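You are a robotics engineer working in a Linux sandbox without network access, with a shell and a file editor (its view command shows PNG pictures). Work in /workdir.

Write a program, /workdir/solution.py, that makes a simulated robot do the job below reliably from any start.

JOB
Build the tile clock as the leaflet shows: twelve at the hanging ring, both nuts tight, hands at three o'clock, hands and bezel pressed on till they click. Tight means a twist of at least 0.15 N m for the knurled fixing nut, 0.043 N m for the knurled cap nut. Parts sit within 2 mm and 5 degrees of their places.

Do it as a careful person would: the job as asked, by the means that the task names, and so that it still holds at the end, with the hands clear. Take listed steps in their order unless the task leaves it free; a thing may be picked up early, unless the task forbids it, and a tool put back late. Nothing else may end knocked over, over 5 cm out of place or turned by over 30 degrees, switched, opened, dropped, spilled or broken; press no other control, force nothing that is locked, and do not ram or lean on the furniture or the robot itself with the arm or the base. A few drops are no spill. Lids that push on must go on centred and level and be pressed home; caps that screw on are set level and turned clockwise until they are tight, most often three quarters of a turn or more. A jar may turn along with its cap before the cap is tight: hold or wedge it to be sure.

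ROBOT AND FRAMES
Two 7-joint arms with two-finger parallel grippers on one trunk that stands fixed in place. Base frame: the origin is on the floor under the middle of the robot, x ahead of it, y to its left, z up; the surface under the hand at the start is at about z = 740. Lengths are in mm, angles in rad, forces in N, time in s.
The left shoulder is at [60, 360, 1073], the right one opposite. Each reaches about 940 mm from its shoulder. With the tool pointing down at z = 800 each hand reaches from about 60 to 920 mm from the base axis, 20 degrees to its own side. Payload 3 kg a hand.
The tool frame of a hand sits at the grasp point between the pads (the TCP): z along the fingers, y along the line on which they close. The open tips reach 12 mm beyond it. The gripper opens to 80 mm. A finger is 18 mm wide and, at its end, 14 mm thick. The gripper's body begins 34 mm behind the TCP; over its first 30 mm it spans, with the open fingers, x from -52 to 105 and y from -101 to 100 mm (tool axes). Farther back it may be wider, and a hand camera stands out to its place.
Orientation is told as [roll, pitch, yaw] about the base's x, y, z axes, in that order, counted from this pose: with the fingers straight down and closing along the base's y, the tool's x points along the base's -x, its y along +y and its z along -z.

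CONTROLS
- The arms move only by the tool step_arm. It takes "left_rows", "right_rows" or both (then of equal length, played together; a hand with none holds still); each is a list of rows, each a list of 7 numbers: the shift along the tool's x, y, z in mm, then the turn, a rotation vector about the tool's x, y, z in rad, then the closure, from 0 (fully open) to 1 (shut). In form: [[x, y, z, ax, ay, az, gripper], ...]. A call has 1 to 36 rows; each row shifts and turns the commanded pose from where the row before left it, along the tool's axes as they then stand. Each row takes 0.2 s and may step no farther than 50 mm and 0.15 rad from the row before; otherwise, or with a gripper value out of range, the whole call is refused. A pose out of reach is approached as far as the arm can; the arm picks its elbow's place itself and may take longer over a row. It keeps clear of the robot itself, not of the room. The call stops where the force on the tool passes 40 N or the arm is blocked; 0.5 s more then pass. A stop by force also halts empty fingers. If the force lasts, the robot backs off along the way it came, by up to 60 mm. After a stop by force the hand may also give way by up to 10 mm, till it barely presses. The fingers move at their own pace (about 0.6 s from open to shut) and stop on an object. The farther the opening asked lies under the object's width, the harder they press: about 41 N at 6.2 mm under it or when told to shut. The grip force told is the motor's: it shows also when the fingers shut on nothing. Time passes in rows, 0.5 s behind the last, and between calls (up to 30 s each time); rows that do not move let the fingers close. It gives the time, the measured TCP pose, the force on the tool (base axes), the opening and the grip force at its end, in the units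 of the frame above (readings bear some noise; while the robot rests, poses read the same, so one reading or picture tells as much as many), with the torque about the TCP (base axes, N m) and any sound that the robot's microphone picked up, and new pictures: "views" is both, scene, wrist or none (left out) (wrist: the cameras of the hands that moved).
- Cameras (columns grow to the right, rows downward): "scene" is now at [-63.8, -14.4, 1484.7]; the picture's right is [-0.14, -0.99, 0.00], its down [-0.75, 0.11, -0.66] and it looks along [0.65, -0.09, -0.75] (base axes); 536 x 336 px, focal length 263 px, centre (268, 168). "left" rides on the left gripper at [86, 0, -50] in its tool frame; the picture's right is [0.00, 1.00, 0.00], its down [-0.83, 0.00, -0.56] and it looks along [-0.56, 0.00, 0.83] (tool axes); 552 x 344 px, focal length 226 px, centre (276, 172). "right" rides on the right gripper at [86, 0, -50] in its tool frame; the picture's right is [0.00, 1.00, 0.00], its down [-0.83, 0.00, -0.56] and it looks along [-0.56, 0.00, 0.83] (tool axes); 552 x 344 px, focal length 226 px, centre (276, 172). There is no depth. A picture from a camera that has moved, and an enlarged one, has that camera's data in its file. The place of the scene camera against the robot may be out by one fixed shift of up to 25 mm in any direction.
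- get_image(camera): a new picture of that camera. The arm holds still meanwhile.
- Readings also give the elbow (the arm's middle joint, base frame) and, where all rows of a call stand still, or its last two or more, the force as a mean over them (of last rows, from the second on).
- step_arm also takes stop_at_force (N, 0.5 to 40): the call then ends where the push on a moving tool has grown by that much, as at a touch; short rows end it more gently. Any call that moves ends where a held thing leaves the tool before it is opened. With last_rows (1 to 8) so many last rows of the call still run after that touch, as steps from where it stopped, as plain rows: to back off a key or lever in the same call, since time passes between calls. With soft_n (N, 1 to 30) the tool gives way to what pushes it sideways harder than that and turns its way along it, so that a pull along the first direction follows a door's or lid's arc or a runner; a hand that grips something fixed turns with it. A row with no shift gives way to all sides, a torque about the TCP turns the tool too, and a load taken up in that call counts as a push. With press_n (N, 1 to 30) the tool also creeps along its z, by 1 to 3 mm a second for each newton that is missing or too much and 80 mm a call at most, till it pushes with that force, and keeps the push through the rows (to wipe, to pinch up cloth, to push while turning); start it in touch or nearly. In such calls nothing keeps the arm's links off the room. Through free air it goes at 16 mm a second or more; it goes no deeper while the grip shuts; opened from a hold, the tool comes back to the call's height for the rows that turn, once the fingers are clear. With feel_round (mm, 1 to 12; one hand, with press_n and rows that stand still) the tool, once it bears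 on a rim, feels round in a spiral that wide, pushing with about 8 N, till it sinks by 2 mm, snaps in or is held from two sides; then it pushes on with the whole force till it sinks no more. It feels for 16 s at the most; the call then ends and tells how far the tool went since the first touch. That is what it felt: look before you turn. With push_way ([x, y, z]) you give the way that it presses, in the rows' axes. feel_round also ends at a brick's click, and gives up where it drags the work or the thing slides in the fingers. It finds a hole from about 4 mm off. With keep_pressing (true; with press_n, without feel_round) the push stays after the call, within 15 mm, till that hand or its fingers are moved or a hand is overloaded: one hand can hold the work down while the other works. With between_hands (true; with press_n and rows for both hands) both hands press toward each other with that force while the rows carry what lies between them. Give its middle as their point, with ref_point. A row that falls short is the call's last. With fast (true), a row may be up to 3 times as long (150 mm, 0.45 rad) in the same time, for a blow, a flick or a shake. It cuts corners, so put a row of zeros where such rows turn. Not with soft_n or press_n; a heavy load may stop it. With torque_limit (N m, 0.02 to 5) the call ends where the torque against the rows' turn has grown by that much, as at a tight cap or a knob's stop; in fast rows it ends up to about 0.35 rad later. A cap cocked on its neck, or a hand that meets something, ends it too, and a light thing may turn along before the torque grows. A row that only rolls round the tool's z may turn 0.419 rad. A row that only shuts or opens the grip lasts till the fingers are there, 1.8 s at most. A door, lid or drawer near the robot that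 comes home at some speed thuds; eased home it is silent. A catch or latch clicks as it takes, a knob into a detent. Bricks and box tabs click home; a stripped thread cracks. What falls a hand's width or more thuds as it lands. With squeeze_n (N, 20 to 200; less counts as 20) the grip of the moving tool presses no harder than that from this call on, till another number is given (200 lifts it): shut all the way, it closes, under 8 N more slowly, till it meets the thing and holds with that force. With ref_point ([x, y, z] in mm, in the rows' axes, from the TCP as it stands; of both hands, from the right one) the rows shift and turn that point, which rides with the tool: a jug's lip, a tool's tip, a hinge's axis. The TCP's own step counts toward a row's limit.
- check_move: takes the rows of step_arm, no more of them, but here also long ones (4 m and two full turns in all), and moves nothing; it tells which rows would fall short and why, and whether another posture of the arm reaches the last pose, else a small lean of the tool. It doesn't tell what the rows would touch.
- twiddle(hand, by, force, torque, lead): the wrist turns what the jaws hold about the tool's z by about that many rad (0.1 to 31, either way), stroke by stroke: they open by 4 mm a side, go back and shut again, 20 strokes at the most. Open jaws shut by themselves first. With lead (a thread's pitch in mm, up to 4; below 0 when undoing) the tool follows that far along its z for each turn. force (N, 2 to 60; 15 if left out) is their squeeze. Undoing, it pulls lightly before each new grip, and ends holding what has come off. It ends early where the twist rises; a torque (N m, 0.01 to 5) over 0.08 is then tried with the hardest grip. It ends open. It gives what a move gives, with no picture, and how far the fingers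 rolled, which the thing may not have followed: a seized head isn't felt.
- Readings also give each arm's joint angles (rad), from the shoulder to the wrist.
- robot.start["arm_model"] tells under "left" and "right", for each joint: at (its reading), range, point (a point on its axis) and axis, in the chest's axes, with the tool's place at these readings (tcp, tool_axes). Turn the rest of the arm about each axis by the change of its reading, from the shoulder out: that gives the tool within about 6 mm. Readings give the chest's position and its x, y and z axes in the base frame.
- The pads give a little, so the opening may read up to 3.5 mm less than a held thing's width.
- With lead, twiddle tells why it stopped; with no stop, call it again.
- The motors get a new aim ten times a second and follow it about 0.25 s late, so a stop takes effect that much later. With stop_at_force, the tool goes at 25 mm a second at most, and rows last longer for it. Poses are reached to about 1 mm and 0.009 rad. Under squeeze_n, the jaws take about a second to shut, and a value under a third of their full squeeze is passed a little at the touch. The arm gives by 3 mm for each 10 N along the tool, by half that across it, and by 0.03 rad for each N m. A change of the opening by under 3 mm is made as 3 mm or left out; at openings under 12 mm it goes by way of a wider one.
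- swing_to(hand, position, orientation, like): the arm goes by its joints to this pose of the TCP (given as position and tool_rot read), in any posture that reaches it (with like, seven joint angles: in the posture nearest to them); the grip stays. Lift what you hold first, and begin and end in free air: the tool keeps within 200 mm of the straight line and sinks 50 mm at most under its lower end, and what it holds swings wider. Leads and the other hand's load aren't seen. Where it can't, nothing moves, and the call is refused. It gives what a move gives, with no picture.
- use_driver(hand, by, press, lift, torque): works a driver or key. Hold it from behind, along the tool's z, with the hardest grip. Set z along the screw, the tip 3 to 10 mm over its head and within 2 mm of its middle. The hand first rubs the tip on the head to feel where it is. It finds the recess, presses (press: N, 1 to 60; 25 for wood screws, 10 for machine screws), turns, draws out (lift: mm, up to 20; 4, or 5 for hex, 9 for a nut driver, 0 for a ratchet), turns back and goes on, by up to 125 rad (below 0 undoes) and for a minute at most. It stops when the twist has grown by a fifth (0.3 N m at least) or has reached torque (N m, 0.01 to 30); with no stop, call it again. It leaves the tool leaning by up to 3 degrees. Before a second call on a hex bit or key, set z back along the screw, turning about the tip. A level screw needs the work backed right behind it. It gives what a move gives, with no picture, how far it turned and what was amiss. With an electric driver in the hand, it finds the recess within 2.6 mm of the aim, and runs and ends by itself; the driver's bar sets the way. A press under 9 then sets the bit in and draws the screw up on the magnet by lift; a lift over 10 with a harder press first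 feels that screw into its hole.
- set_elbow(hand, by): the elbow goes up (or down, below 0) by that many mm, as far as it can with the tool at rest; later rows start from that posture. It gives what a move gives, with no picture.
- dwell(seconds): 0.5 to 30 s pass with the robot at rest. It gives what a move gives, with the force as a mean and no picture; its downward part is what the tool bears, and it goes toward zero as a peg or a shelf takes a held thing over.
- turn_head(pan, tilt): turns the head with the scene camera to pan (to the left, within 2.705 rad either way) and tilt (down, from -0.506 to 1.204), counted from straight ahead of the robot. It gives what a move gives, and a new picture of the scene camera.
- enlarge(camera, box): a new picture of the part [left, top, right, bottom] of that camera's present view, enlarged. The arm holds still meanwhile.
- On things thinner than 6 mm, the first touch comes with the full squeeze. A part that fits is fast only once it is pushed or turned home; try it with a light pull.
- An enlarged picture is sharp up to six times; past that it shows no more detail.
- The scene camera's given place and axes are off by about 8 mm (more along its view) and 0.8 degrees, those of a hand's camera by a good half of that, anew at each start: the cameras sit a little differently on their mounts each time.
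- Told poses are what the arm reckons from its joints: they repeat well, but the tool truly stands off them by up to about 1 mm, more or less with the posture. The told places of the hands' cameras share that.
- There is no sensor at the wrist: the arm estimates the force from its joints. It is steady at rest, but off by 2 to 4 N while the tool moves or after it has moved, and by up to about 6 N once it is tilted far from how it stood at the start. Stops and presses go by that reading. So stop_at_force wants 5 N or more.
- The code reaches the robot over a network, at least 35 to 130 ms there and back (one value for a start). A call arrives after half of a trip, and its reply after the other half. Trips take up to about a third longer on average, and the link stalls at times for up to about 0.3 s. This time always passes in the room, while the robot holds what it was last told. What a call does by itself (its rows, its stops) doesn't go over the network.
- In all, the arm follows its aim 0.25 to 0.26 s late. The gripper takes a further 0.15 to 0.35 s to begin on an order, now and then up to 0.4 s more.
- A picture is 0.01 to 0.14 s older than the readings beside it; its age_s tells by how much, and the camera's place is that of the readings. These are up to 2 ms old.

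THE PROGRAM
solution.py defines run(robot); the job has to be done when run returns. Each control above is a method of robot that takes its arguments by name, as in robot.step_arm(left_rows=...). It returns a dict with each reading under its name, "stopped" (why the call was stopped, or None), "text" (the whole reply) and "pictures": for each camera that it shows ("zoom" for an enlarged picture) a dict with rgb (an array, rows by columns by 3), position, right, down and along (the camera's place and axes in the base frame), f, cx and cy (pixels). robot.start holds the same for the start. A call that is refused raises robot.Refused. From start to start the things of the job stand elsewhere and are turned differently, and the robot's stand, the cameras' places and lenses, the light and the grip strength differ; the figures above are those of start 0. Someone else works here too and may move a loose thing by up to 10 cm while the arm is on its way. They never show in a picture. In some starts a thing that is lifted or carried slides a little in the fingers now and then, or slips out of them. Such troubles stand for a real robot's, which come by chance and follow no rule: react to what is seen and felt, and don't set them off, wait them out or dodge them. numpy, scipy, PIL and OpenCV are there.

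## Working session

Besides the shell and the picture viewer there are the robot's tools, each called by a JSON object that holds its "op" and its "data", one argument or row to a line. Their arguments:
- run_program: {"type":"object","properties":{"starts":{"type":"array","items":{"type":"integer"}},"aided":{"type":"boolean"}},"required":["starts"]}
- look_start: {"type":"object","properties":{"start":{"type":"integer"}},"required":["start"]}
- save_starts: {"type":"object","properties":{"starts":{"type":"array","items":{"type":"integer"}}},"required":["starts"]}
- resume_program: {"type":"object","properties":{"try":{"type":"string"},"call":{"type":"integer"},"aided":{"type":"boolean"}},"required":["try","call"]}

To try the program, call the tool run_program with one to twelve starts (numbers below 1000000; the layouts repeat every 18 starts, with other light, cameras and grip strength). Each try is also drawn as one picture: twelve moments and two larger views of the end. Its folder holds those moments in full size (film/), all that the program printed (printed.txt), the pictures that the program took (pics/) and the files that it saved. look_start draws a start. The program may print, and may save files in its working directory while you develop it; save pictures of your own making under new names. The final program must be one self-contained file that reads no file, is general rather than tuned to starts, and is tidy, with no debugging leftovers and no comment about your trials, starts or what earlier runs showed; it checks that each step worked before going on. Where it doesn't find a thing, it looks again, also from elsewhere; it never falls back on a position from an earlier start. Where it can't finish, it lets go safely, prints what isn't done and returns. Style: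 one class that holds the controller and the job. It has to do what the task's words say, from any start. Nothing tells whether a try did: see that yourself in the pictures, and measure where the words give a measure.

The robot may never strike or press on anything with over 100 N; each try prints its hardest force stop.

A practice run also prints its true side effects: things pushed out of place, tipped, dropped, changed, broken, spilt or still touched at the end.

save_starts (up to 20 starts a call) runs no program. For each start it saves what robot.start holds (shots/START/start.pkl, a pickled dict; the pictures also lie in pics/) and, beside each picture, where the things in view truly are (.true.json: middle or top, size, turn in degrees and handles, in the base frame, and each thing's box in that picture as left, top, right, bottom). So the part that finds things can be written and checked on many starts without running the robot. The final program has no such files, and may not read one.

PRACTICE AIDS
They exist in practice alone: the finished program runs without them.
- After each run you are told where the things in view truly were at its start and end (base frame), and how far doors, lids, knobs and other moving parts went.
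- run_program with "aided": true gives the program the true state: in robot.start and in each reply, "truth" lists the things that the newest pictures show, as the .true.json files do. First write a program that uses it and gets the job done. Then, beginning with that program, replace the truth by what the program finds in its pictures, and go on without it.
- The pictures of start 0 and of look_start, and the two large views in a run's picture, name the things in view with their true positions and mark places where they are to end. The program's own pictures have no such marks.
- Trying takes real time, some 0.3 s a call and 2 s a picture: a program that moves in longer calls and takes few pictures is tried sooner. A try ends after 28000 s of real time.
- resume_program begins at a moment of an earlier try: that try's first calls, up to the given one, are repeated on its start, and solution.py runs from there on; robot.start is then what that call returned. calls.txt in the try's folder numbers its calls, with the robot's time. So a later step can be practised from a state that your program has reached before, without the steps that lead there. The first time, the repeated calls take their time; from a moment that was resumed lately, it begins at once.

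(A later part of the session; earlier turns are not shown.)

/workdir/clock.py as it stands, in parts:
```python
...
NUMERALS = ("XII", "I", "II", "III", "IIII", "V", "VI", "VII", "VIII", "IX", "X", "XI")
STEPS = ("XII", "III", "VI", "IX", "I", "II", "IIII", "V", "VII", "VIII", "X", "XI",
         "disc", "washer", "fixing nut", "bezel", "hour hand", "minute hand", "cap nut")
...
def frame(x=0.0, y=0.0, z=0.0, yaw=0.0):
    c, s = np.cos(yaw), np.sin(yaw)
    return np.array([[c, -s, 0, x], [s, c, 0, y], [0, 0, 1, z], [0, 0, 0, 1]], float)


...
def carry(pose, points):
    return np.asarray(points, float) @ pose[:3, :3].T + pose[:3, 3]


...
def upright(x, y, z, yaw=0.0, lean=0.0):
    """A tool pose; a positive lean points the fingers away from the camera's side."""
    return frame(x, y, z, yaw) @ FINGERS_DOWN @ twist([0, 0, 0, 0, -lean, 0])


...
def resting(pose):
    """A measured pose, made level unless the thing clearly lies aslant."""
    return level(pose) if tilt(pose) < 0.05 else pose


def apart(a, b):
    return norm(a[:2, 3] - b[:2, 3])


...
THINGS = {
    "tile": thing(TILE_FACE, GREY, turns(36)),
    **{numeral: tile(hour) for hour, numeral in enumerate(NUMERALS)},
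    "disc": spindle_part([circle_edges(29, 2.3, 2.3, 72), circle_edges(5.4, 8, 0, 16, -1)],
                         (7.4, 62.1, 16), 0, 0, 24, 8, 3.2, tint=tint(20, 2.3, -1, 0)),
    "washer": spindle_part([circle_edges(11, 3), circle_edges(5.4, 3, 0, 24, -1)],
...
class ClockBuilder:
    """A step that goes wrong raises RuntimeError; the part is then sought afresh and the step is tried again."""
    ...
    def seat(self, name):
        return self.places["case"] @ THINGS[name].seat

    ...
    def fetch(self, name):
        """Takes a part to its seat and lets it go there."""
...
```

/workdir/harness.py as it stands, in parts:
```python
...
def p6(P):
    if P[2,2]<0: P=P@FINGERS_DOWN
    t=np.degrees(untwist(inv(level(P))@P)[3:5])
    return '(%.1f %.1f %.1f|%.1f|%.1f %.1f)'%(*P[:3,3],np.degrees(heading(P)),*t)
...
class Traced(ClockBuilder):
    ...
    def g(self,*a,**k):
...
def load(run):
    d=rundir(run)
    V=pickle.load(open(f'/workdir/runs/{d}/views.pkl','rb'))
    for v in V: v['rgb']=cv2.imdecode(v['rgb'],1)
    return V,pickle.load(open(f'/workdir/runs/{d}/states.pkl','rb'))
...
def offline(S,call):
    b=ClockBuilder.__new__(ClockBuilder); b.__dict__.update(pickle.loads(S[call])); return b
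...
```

```bash
cd /workdir; cat harness.py edit.py tmp/rs.sh tmp/st.sh tmp/seg.sh tmp/sv.py tmp/pl.py tmp/ov.py
```

```text
"""dev harness: traces ClockBuilder, saves state per call and views"""
import sys,os,time,pickle,traceback,functools,importlib,json
sys.path.insert(0,'/workdir')
import clock
from clock import *
np.set_printoptions(precision=2,suppress=True,linewidth=200)
def u6(P):
    x=untwist(P); x[3:]=np.degrees(x[3:]); return x
def p6(P):
    if P[2,2]<0: P=P@FINGERS_DOWN
    t=np.degrees(untwist(inv(level(P))@P)[3:5])
    return '(%.1f %.1f %.1f|%.1f|%.1f %.1f)'%(*P[:3,3],np.degrees(heading(P)),*t)
def fmt(a):
    if isinstance(a,np.ndarray) and a.shape==(4,4): return p6(a)
    if isinstance(a,(float,np.floating)): return '%.2f'%a
    if isinstance(a,dict): return 'v%s'%a['id'] if 'id' in a else '{..}'
    if isinstance(a,(list,tuple)): return '['+' '.join(map(fmt,a[:20]))+']'
    if isinstance(a,SimpleNamespace): return next((k for k,v in THINGS.items() if v is a),'shape')
    if isinstance(a,np.ndarray): return str(a) if a.size<7 else 'arr'
    return str(a)
STATE=('lens','mount','closure','hand','table','snaps','places','fitted','load','held')
QUIET={'fit_on_seat','off_table','act','tool','opening','shoulder','bearing','wrist_turn','reach','obstacles','clearance','strain','between','play','stay','move','go','look','look_at','covered','project','sample','search','match','misses','softened','dial','viewpoint','fit_case','use','park','rise','jaws','ground','holding','seat','riders','room','note','spare_reach','free_spots','draw_case_near','everything','posture','swing','nearer_hand','landmark','holds','grip_for','touches','complete'}
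class Traced(ClockBuilder):
    def __init__(self,robot,resume=None):
        self.calls=0; self.depth=0; self.views=[]; self.t0=time.time(); self.states={}
        if resume:
            d,n=resume; d=rundir(d)
            S=pickle.load(open(f'/workdir/runs/{d}/states.pkl','rb'))
            robot.start=dict(robot.start); robot.start['pictures']=S['lens']
        ClockBuilder.__init__(self,robot)
        if resume:
            self.__dict__.update(pickle.loads(S[n])); self.calls=n
            self.surveyed='board' in self.places; self.balked=[]; self.attempt=0
            if 'table' in self.__dict__: t=self.__dict__.pop('table'); self.heights={'left':t,'right':t+1}
    def say(self,*a): print(' '*self.depth+' '.join(map(fmt,a)))
    def act(self,control,**args):
        self.states[self.calls]=pickle.dumps({k:v for k,v in self.__dict__.items() if k not in ('robot','now','lens','views','states','calls','depth','t0')})
        r=ClockBuilder.act(self,control,**args); self.calls+=1
        extra={k:v for k,v in args.items() if k not in('left_rows','right_rows','box','camera','hand','squeeze_n')}
        if r.get('stopped') or r.get('heard') or control=='twiddle' or 'press_n' in extra:
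            self.say(f'#{self.calls}',control,str(extra),self.tool(),'F',str(self.now[self.hand+'_contact_force']),'w',self.opening(),'|',str(r.get('stopped'))[:110].replace('stopped in ',''),'| heard',r.get('heard'),r.get('fingers rolled',''))
        return r
    def look(self,*a,**k):
        v=ClockBuilder.look(self,*a,**k); v['id']=len(self.views); v['call']=self.calls
        self.views.append({**{k:x for k,x in v.items() if k!='pixels'},'mask':np.packbits(np.isnan(v['pixels'][...,0])),'hand':self.hand,'opening':self.opening()}); return v
    def save(self):
        self.states[self.calls]=pickle.dumps({k:v for k,v in self.__dict__.items() if k not in ('robot','now','lens','views','states','calls','depth','t0')})
        pickle.dump({**self.states,'lens':self.lens},open('states.pkl','wb'))
        pickle.dump([{**v,'rgb':cv2.imencode('.png',v['rgb'])[1]} for v in self.views],open('views.pkl','wb'))
def traced(name):
    f=getattr(ClockBuilder,name)
    @functools.wraps(f)
    def g(self,*a,**k):
        leaf=name in('fit','identify','sits','lower','settle','plan','travel')
        if not leaf and name not in('spot','spot_case'): self.say(f'#{self.calls} t{self.now["clock"]:.0f} r{time.time()-self.t0:.0f}',self.hand[0].upper(),name,*a)
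        self.depth+=1
        try: r=f(self,*a,**k)
        except Exception as e:
            if not getattr(e,'told',0):
                self.say('!!',name,e,self.tool(),str(self.now[self.hand+'_joint angles']),'' if type(e) is RuntimeError else 'BUG? '+repr(e)+str([(f.name,f.lineno) for f in traceback.extract_tb(e.__traceback__)][-4:])); e.told=1
            raise
        finally: self.depth-=1
        if name=='fit': self.say('fit',a[0],a[1],r[0],r[1],'d',inv(a[2])@r[1])
        elif name in('settle','travel'): self.say(name,self.tool(),'err',str(self.tool()[:3,3]-a[0][:3,3]),'q',str(np.array(self.now[self.hand+'_joint angles'])))
        elif name=='plan':
            if sys._getframe(1).f_code.co_name=='fetch': self.say('plan',r.strain,r.hand,r.grip)
        elif name=='sits': self.say('sits',a[0],r,inv(self.seat(a[0]))@self.places[a[0]])
        elif name=='identify':
            if sys._getframe(1).f_code.co_name!='measure': self.say(name,a[0],r)
        elif leaf: self.say(name,*a[:1],'->',r)
        elif r is not None and not isinstance(r,dict) and name not in('spot','glance','spot_case'): self.say(' ->',r)
        if name in('pick','check_load'): self.say(' held',FINGERS_DOWN@self.held,'w',self.opening(),self.now[self.hand+'_grasp_force'])
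        if name=='calibrate': self.say(' mount',str(u6(inv(CAMERA_MOUNT)@self.mount[self.hand])),self.places['case'])
        return r
    return g
for n,f in list(vars(ClockBuilder).items()):
    if callable(f) and not n.startswith('_') and n not in QUIET and not isinstance(f,staticmethod): setattr(Traced,n,traced(n))
def inject(plan):
    '''plan: {name: fraction}; lets that part slip once, at that share of its carry to the case'''
    plan=dict(plan); go=ClockBuilder.go
    def faulty(self,*goals,**o):
        if self.load in plan and sys._getframe(1).f_code.co_name=='convey' and len(goals)>4:
            f=plan.pop(self.load); poses=[self.tool()]
            k=max(1,int(f*len(goals))) if f<=1 else next((i for i,g in enumerate(goals) if apart(g,self.places['case'])<f),len(goals)-2)
            for g in goals[:k+2]: poses+=self.between(poses[-1],g,25)
            poses=poses[:37]; rows=[[*map(float,untwist(inv(a)@b)),1.0] for a,b in zip(poses,poses[1:])]
            for r in rows[-4:]: r[6]=1-(THINGS[self.load].width+4)/80
            self.act('step_arm',**{self.hand+'_rows':rows}); self.say('INJECT',self.load,self.tool()@self.held); self.jaws(0)
            raise RuntimeError('the held thing left the tool (injected)')
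        return go(self,*goals,**o)
    Traced.go=faulty
def main(robot,job=lambda b:b.build(),resume=None):
    out=sys.stdout; sys.stdout=open('log.txt','w',buffering=1)
    b=Traced(robot,resume)
    try: job(b)
    except Exception as e: print('EXC',repr(e),[(f.name,f.lineno) for f in traceback.extract_tb(e.__traceback__) if 'harness' not in f.filename])
    finally:
        b.save(); print('END calls',b.calls,'views',len(b.views),'real',round(time.time()-b.t0),'fitted',len(b.fitted))
        sys.stdout=out; print('fitted',len(b.fitted),'calls',b.calls,'real',round(time.time()-b.t0))
def rundir(run):
    if '_' in run and 'start' not in run: run=run.replace('_','_start')
    L=sorted(os.listdir('/workdir/runs'))
    return run if run in L else [x for x in L if x.startswith(run)][-1]
def load(run):
    d=rundir(run)
    V=pickle.load(open(f'/workdir/runs/{d}/views.pkl','rb'))
    for v in V: v['rgb']=cv2.imdecode(v['rgb'],1)
    return V,pickle.load(open(f'/workdir/runs/{d}/states.pkl','rb'))
def full(v):
    m=np.unpackbits(v['mask'])[:v['rgb'].shape[0]*v['rgb'].shape[1]].reshape(v['rgb'].shape[:2])
    return {**v,'pixels':np.where(m[...,None],np.nan,gaussian_filter(v['rgb'].astype(float),(.9,.9,0)))}
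def offline(S,call):
    b=ClockBuilder.__new__(ClockBuilder); b.__dict__.update(pickle.loads(S[call])); return b
def stress(robot,tiles=6,others=7):
    rng=np.random.default_rng(int(abs(sum(robot.start['left_position'])*10)))
    plan={n:rng.uniform(60,140) for n in rng.permutation(NUMERALS)[:tiles]}
    plan.update({n:rng.uniform(.25,.95) for n in rng.permutation(STEPS[12:])[:others]})
    inject(plan); clock.ATTEMPTS=5
    def job(b):
        bad=0
        for name in STEPS:
            if name not in b.fitted and not b.complete(name):
                print('GAVE UP:',name); bad+=1
                if name not in NUMERALS or bad>1: break
        b.withdraw()
    main(robot,job)
"""helpers for editing clock.py: sub(old,new), method(name,text) replaces a method, after(name,text) inserts"""
import re
P='/workdir/clock.py'
def sub(a,b,n=1):
    s=open(P).read(); assert s.count(a)>=1,('missing',a); assert n==0 or s.count(a)==n,(s.count(a),a); open(P,'w').write(s.replace(a,b))
def span(s,name):
    m=re.search(r'(    @staticmethod\n)?    def '+name+r'\(',s); assert m,name
    e=re.search(r'\n\n(    def |    @|    # ---|\ndef )',s[m.end():]); return m.start(),m.end()+e.start()+1
def method(name,text):
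    s=open(P).read(); a,b=span(s,name); t=text.strip('\n')
    open(P,'w').write(s[:a]+(t+'\n' if t else '')+s[b+(0 if t else 1):])
def after(name,text):
    s=open(P).read(); a,b=span(s,name); open(P,'w').write(s[:b]+'\n'+text.strip('\n')+'\n'+s[b:])
# rs.sh [run call]: write the dev solution.py (resume or from scratch)
cd /workdir
if [ -n "$1" ]; then r=",resume=('$1',$2)"; fi
printf "import sys; sys.path.insert(0,'/workdir')\nfrom harness import *\ndef run(robot): main(robot$r)\n" > solution.py
python3 -c "import harness"
# stress summary: per injected/troubled step the list of troubles
for d in $(ls -d /workdir/runs/${1}* | sort -V); do echo "== $(basename $d)"
awk '{if(match($0,/#[0-9]+/)) c=substr($0,RSTART,RLENGTH)} /BUG/{print "   BUG " c " " substr($0,1,250)} /^GAVE UP/{printf " => GAVE UP"; next} /^[A-Za-z ]+: /&&!/^Not done/{split($0,a,": "); m=substr($0,length(a[1])+3); gsub(/the /,"",m); gsub(a[1] " ","",m); if(m~/injected/){p=a[1]; first=c; fresh=1; next}; if(m~/left tool/)m="SLIP"; if(a[1]!=q){printf "\n  %s%s:",a[1],(a[1]==p?"*":""); q=a[1]}; printf " %s %s;",c,substr(m,1,42)}' $d/log.txt; echo; done
# seg.sh run fromcall tocall : detailed log between two call numbers
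r=$(echo $1 | sed -E 's/_([0-9])/_start\1/'); d=/workdir/runs/$r; [ -d $d ] || d=$(ls -d /workdir/runs/${r}* | tail -1)
awk -v a=$2 -v b=$3 '{if(match($0,/#[0-9]+/)) c=substr($0,RSTART+1,RLENGTH-1)+0} c>=a&&c<=b' $d/log.txt | grep -v 'travel (\|read v\|release\|fetch\|track_case$\|check_load$\|glance\|sink\|sweep_dial' | sed -e 's/ q \[.*//' -e 's/| row [0-9]* ([a-z]* hand): the force on the tool changed by as much as was asked.*| heard/|/' -e "s/step_arm {'stop_at_force': 7}/stop/" -e 's/^ *//' -e 's/ d (.*//' | uniq | cut -c1-${4:-140}
import sys; sys.path.insert(0,'/workdir')
from harness import *
from vis import hcat,show
V,_=load('' if len(sys.argv)<2 or sys.argv[1]=='-' else sys.argv[1])
if len(sys.argv)>2: V=eval('V['+sys.argv[2]+']') if ':' in sys.argv[2] else [V[int(i)] for i in sys.argv[2].split(',')]
n=int(sys.argv[3]) if len(sys.argv)>3 else 4
w=1480//n if n>2 else 700
S=[cv2.putText(cv2.resize(v['rgb'],(w,w*344//552),interpolation=cv2.INTER_AREA),str(v['id']),(3,14),0,.5,(0,255,0),1) for v in V]
while len(S)%n: S.append(S[0]*0)
show('/workdir/tmp/a.png',np.vstack([hcat(S[i:i+n]) for i in range(0,len(S),n)]))
# top-view plot of the believed scene at a call: pl.py run call [run call ...]
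import sys; sys.path.insert(0,'/workdir')
from harness import *
from vis import hcat,show
def plot(b,c=None,half=420,n=490):
    c=np.array([620,-40]) if c is None else c; im=np.full((n,n,3),255,np.uint8); k=n/2/half
    for name,pose in b.everything().items():
        P=carry(pose,THINGS[name].body)
        for p in P: cv2.circle(im,(int(n/2-(p[1]-c[1])*k),int(n/2-(p[0]-c[0])*k)),1,(0,0,0) if p[2]<b.table+45 else (255,150,150),-1)
        cv2.putText(im,name[:6],(int(n/2-(pose[1,3]-c[1])*k)-8,int(n/2-(pose[0,3]-c[0])*k)),0,.4,(255,0,0),1)
    return im
if __name__=='__main__':
    S2=[]
    for run,call in zip(sys.argv[1::2],sys.argv[2::2]):
        S=pickle.load(open(f'/workdir/runs/{rundir(run)}/states.pkl','rb')); S2.append(plot(offline(S,int(call))))
    show('/workdir/tmp/a.png',hcat(S2))
import sys; sys.path.insert(0,'/workdir')
from harness import *
from vis import hcat,show
def draw(b,v,shape,pose,sc=2,col=(0,255,0),im=None):
    if im is None: im=cv2.resize(v['rgb'],None,fx=sc,fy=sc,interpolation=cv2.INTER_CUBIC)
    e=shape.edges.copy(); eye=carry(inv(pose),v['eye'][:3,3]); e[:,2]-=e[:,9]*(np.sum((eye-e[:,:3])*e[:,3:6],1)>0)
    for u in (b.project(v,carry(pose,e[:,:3]))+.5)*sc-.5: cv2.circle(im,tuple(np.rint(u).astype(int).tolist()),1,col,-1)
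    return im
```

```bash
cd /workdir; bash tmp/st.sh 051_start34; bash tmp/seg.sh 051_34 415 440 | head -40; python3 tmp/sv.py 051_34 0,1,131,132 2
```

```text
== 051_start34

  II*: #285 fingers do not get hold of II;
  V: #417 no hand gets at V; #428 no hand gets at V; #440 no hand gets at V; #453 no hand gets at V; #465 no hand gets at V; => GAVE UP
  washer*: #763 no hand gets at washer; #779 there is nowhere to push washer;
  fixing nut*: #850 there is nowhere to push fixing nut; #866 there is nowhere to push fixing nut;
  bezel*: #998 does not sit right;
  minute hand*: #1176 stopped in row 3 (left hand): force on too;
  cap nut*: #1273 is not where it was;
fit [v127] shape 0.92 (634.7 -19.7 763.6|5.1|0.0 0.0)
fit [v128] shape 0.94 (606.5 -78.7 759.8|-115.1|0.1 -0.0)
fit [v128] shape 0.96 (605.5 -78.0 761.3|-115.1|-0.5 -0.3)
identify v128 IIII
-> True
sits IIII True (0.4 -0.6 0.2|-0.1|0.1 -0.0)
#417 t516 r591 R install V
sits V False (-68.2 351.1 -19.7|54.5|0.3 -0.0)
plan inf left (0.0 0.0 17.0|-90.0|0.0 0.0)
#417 t516 r591 R bring V
#417 t516 r591 R slide_goal V <function ClockBuilder.bring.<locals>.<lambda> at 0x7f25155ebc40> 160
-> (783.4 -328.3 740.0|-90.4|0.0 0.0)
#417 t516 r593 R slide V (783.4 -328.3 740.0|-90.4|0.0 0.0)
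!! slide no hand gets at the V (606.7 -79.0 839.1|-25.1|-0.2 0.3) [0.545, 0.532, -0.072, 1.965, 0.063, 0.651, 0.869] 
V: no hand gets at the V
#417 t516 r593 R recover V
#417 t516 r593 R let_go
#419 t520 r597 R seek case
#419 t520 r597 R look_round case (634.7 -19.7 739.5|5.1|0.0 0.0) False
#421 t524 r599 R scan [case] False None
#422 t524 r600 R recognise case (632.7 -21.1 763.5|-0.0|0.0 0.0) False
fit [v130] case 0.92 (634.7 -20.1 763.4|-0.0|0.0 0.2)
fit [v130] shape 0.97 (634.7 -20.1 763.3|5.0|0.0 0.0)
identify v130 case
-> case
-> []
-> True
#423 t524 r602 R seek V
#423 t524 r602 R look_round V (838.9 -305.4 739.5|-90.4|0.3 -0.0) True
#426 t529 r607 R scan [V] True (838.9 -305.4 739.5|-90.4|0.3 -0.0)
#427 t529 r608 R recognise tile (838.9 -305.4 739.5|-90.0|0.0 0.0) True
fit [v132] tile 1.00 (838.6 -305.8 741.4|-90.4|1.1 0.2)
identify v132 V
-> V
-> []
-> True
#428 t529 r608 R install V
sits V False (-68.1 351.0 -17.9|54.6|1.1 0.2)
plan inf left (0.0 0.0 17.0|-90.0|0.0 0.0)
#428 t529 r608 R bring V
```

View /workdir/tmp/a.png

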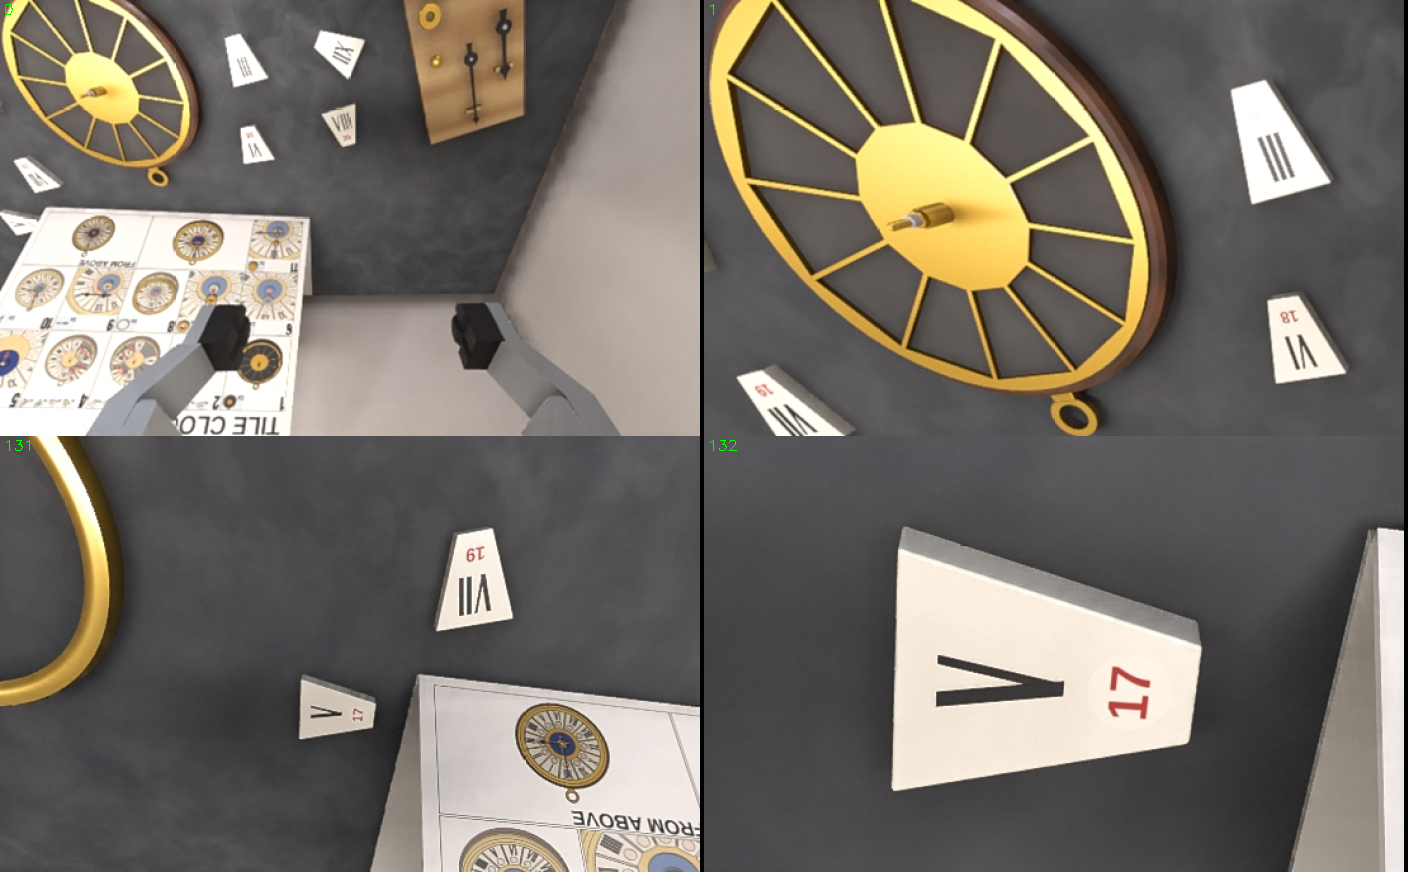

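```bash
cd /workdir; cat > tmp/lf.py <<'E'
import sys,glob; sys.path.insert(0,'/workdir')
from harness import *
for d in sorted(glob.glob('runs/046*')+glob.glob('runs/051*')+glob.glob('runs/040*'),key=lambda d:int(d.split('start')[1])%18):
    S=pickle.load(open(d+'/states.pkl','rb'))
    ks=sorted(k for k in S if k!='lens')
    for k in ks:
        b=offline(S,k)
        if 'XII' in b.places and 'leaflet' in b.places and b.__dict__.get('surveyed'): 
            L=b.places['leaflet']
            near={n:carry(inv(L),p[:3,3])[:2].round() for n,p in b.places.items() if n in NUMERALS and carry(inv(L),p[:3,3])[0]>-75}
            print(d[5:],int(d.split('start')[1])%18,p6(L),near); break
E
python3 tmp/lf.py
```

```text
051_start18 0 (841.0 -59.0 739.3|-0.0|0.0 0.0) {'VII': array([ -63., -100.]), 'III': array([-72.,  28.]), 'VIII': array([-25., 300.])}
051_start19 1 (823.0 -71.0 740.1|2.3|0.0 0.0) {'VIII': array([-29., 285.]), 'V': array([ -61., -303.])}
046_start2 2 (874.0 -5.0 739.8|-4.6|0.0 0.0) {'V': array([  17., -302.])}
051_start20 2 (877.0 -8.0 740.6|-4.6|0.0 0.0) {'V': array([  14., -299.])}
051_start21 3 (886.0 -113.0 740.1|-0.0|0.0 0.0) {'VI': array([-58., 211.]), 'VIII': array([-72., 319.]), 'V': array([ -69., -228.])}
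040_start3 3 (892.0 -122.0 739.6|2.3|0.0 0.0) {'VI': array([-54., 223.]), 'VIII': array([-64., 331.])}
051_start22 4 (817.0 -143.0 739.5|-2.3|0.0 0.0) {'V': array([ -73., -249.])}
040_start4 4 (820.0 -146.0 739.6|-2.3|0.0 0.0) {}
051_start23 5 (832.0 -101.0 739.3|-2.3|0.0 0.0) {'VI': array([-68., 209.]), 'VIII': array([-25., 298.])}
040_start5 5 (832.0 -104.0 739.5|-2.3|0.0 0.0) {'VIII': array([-25., 299.]), 'VI': array([-67., 210.])}
051_start24 6 (826.0 -23.0 739.1|2.3|0.0 0.0) {'V': array([ -20., -284.])}
040_start6 6 (826.0 -14.0 739.2|2.3|0.0 0.0) {'V': array([ -20., -292.])}
046_start7 7 (847.0 7.0 740.4|-0.0|0.0 0.0) {'V': array([  -9., -292.])}
046_start8 8 (814.0 -56.0 739.5|-0.0|0.0 0.0) {'VIII': array([-72., 234.]), 'V': array([  37., -291.])}
046_start9 9 (931.0 -116.0 738.7|2.3|0.0 0.0) {}
051_start27 9 (934.0 -113.0 740.0|2.3|0.0 0.0) {}
046_start10 10 (805.0 -83.0 740.0|-4.6|0.0 0.0) {'V': array([ -55., -260.])}
046_start11 11 (817.0 -143.0 739.2|4.6|0.0 0.0) {'VI': array([-55., 259.]), 'VIII': array([ 45., 332.])}
046_start12 12 (871.0 -26.0 739.9|-0.0|0.0 0.0) {'VII': array([ -52., -159.]), 'VIII': array([  1., 280.]), 'V': array([   7., -288.])}
051_start30 12 (871.0 -26.0 739.7|-0.0|0.0 0.0) {'VII': array([ -54., -161.]), 'VIII': array([ -1., 278.]), 'V': array([   7., -289.])}
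046_start13 13 (829.0 -149.0 739.2|4.6|0.0 0.0) {'VI': array([-45., 273.]), 'VIII': array([ 37., 330.])}
046_start14 14 (832.0 -101.0 739.9|-0.0|0.0 0.0) {'VI': array([-62., 211.])}
046_start15 15 (835.0 -44.0 740.1|-0.0|0.0 0.0) {}
051_start33 15 (832.0 -44.0 739.8|-0.0|0.0 0.0) {}
046_start16 16 (826.0 -50.0 740.4|-2.3|0.0 0.0) {'V': array([  24., -256.]), 'VII': array([ -67., -187.])}
051_start34 16 (826.0 -50.0 739.8|-2.3|0.0 0.0) {'V': array([  23., -255.]), 'VII': array([ -68., -187.])}
046_start17 17 (937.0 -77.0 740.5|-0.0|0.0 0.0) {'V': array([ -40., -286.])}
051_start35 17 (934.0 -74.0 739.5|-0.0|0.0 0.0) {'V': array([ -37., -288.])}
```

```bash
cd /workdir; cat > tmp/mock.py <<'E'
"""offline dry run of the planning over the surveyed scenes"""
import sys,glob; sys.path.insert(0,'/workdir')
from harness import *
class Mock(ClockBuilder):
    def __init__(s,state): s.__dict__.update(state); s.T=upright(400,0,1000); s.said=[]; s.balked=[]; s.attempt=0
    def tool(s): return s.T
    def use(s,h): s.hand=h
    def jaws(s,o,q=200): s.w=o
    def opening(s): return s.w
    def travel(s,g): s.T=g
    def go(s,*g,**k): s.T=g[-1]
    def lower(s,g): s.T=g; return 0
    def rise(s): pass
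    def seek(s,n): pass
    def glance(s,n): return None,s.places[n]
    def slide(s,n,spot):
        s.said.append('slide %s %.0f'%(n,-1 if spot is None else apart(spot,s.places[n]))); ClockBuilder.slide(s,n,spot)
    def pick(s,n,grip): s.T=resting(s.places[n])@grip; s.load,s.held=n,inv(grip)
    def set_down(s,p): s.said.append('down '+s.load); s.places[s.load]=p; s.load=None
    def offer(s,seat): s.T=s.places['case']@seat@inv(s.held)
    def dry(s):
        for n in STEPS:
            if n in s.fitted: continue
            try: s.fetch(n)
            except RuntimeError as e: s.said.append('FAIL %s: %s'%(n,e))
            s.places.pop(n,None); s.fitted[n]=THINGS[n].seat
        return s.said
def scenes():
    out={}
    for d in sorted(glob.glob('/workdir/runs/046*')+glob.glob('/workdir/runs/051*')):
        S=pickle.load(open(d+'/states.pkl','rb'))
        for k in sorted(k for k in S if k!='lens'):
            st=pickle.loads(S[k])
            if st.get('surveyed'): out[int(d.split('start')[1])%18]=S[k]; break
    return out
if __name__=='__main__':
    rng=np.random.default_rng(int(sys.argv[2]) if len(sys.argv)>2 else 0); noise=float(sys.argv[1])
    for L,st in sorted(scenes().items()):
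        m=Mock(pickle.loads(st))
        m.places['leaflet']=m.places['leaflet']@frame(rng.uniform(-1,1)*noise*.5,rng.uniform(-1,1)*noise,0,rng.uniform(-1,1)*noise*.003)
        print(L,'; '.join(m.dry()),flush=True)
E
time python3 tmp/mock.py 0
```

```text
0 slide III 40; slide VII 50
1 down VI
2 slide V 50
3 slide VI 70; down VI; down VII
4 slide VII 40; down VII
5 
6 slide VI 30
7 slide V 40
8 slide VI 40; slide V 80; slide VIII 30
9 slide case 30; down III; slide VI 70; down VI; slide V 40; slide VII 50; slide board 40
10 slide V 50
11 down VI; down VII; slide VIII 40
12 slide V 70; slide VII 60; down VII; slide VIII 80
13 down VI; slide VIII 50
14 slide VI 50; down VI
15 slide VI 30; down VI; down I
16 down VI; slide V 60; FAIL V: no hand gets at the V; slide VII 40
17 slide case 70; down XII; down III; slide VI 90; down VI; slide V 80; slide VIII 40
real	2m17.227s
user	2m17.278s
sys	0m0.084s
```

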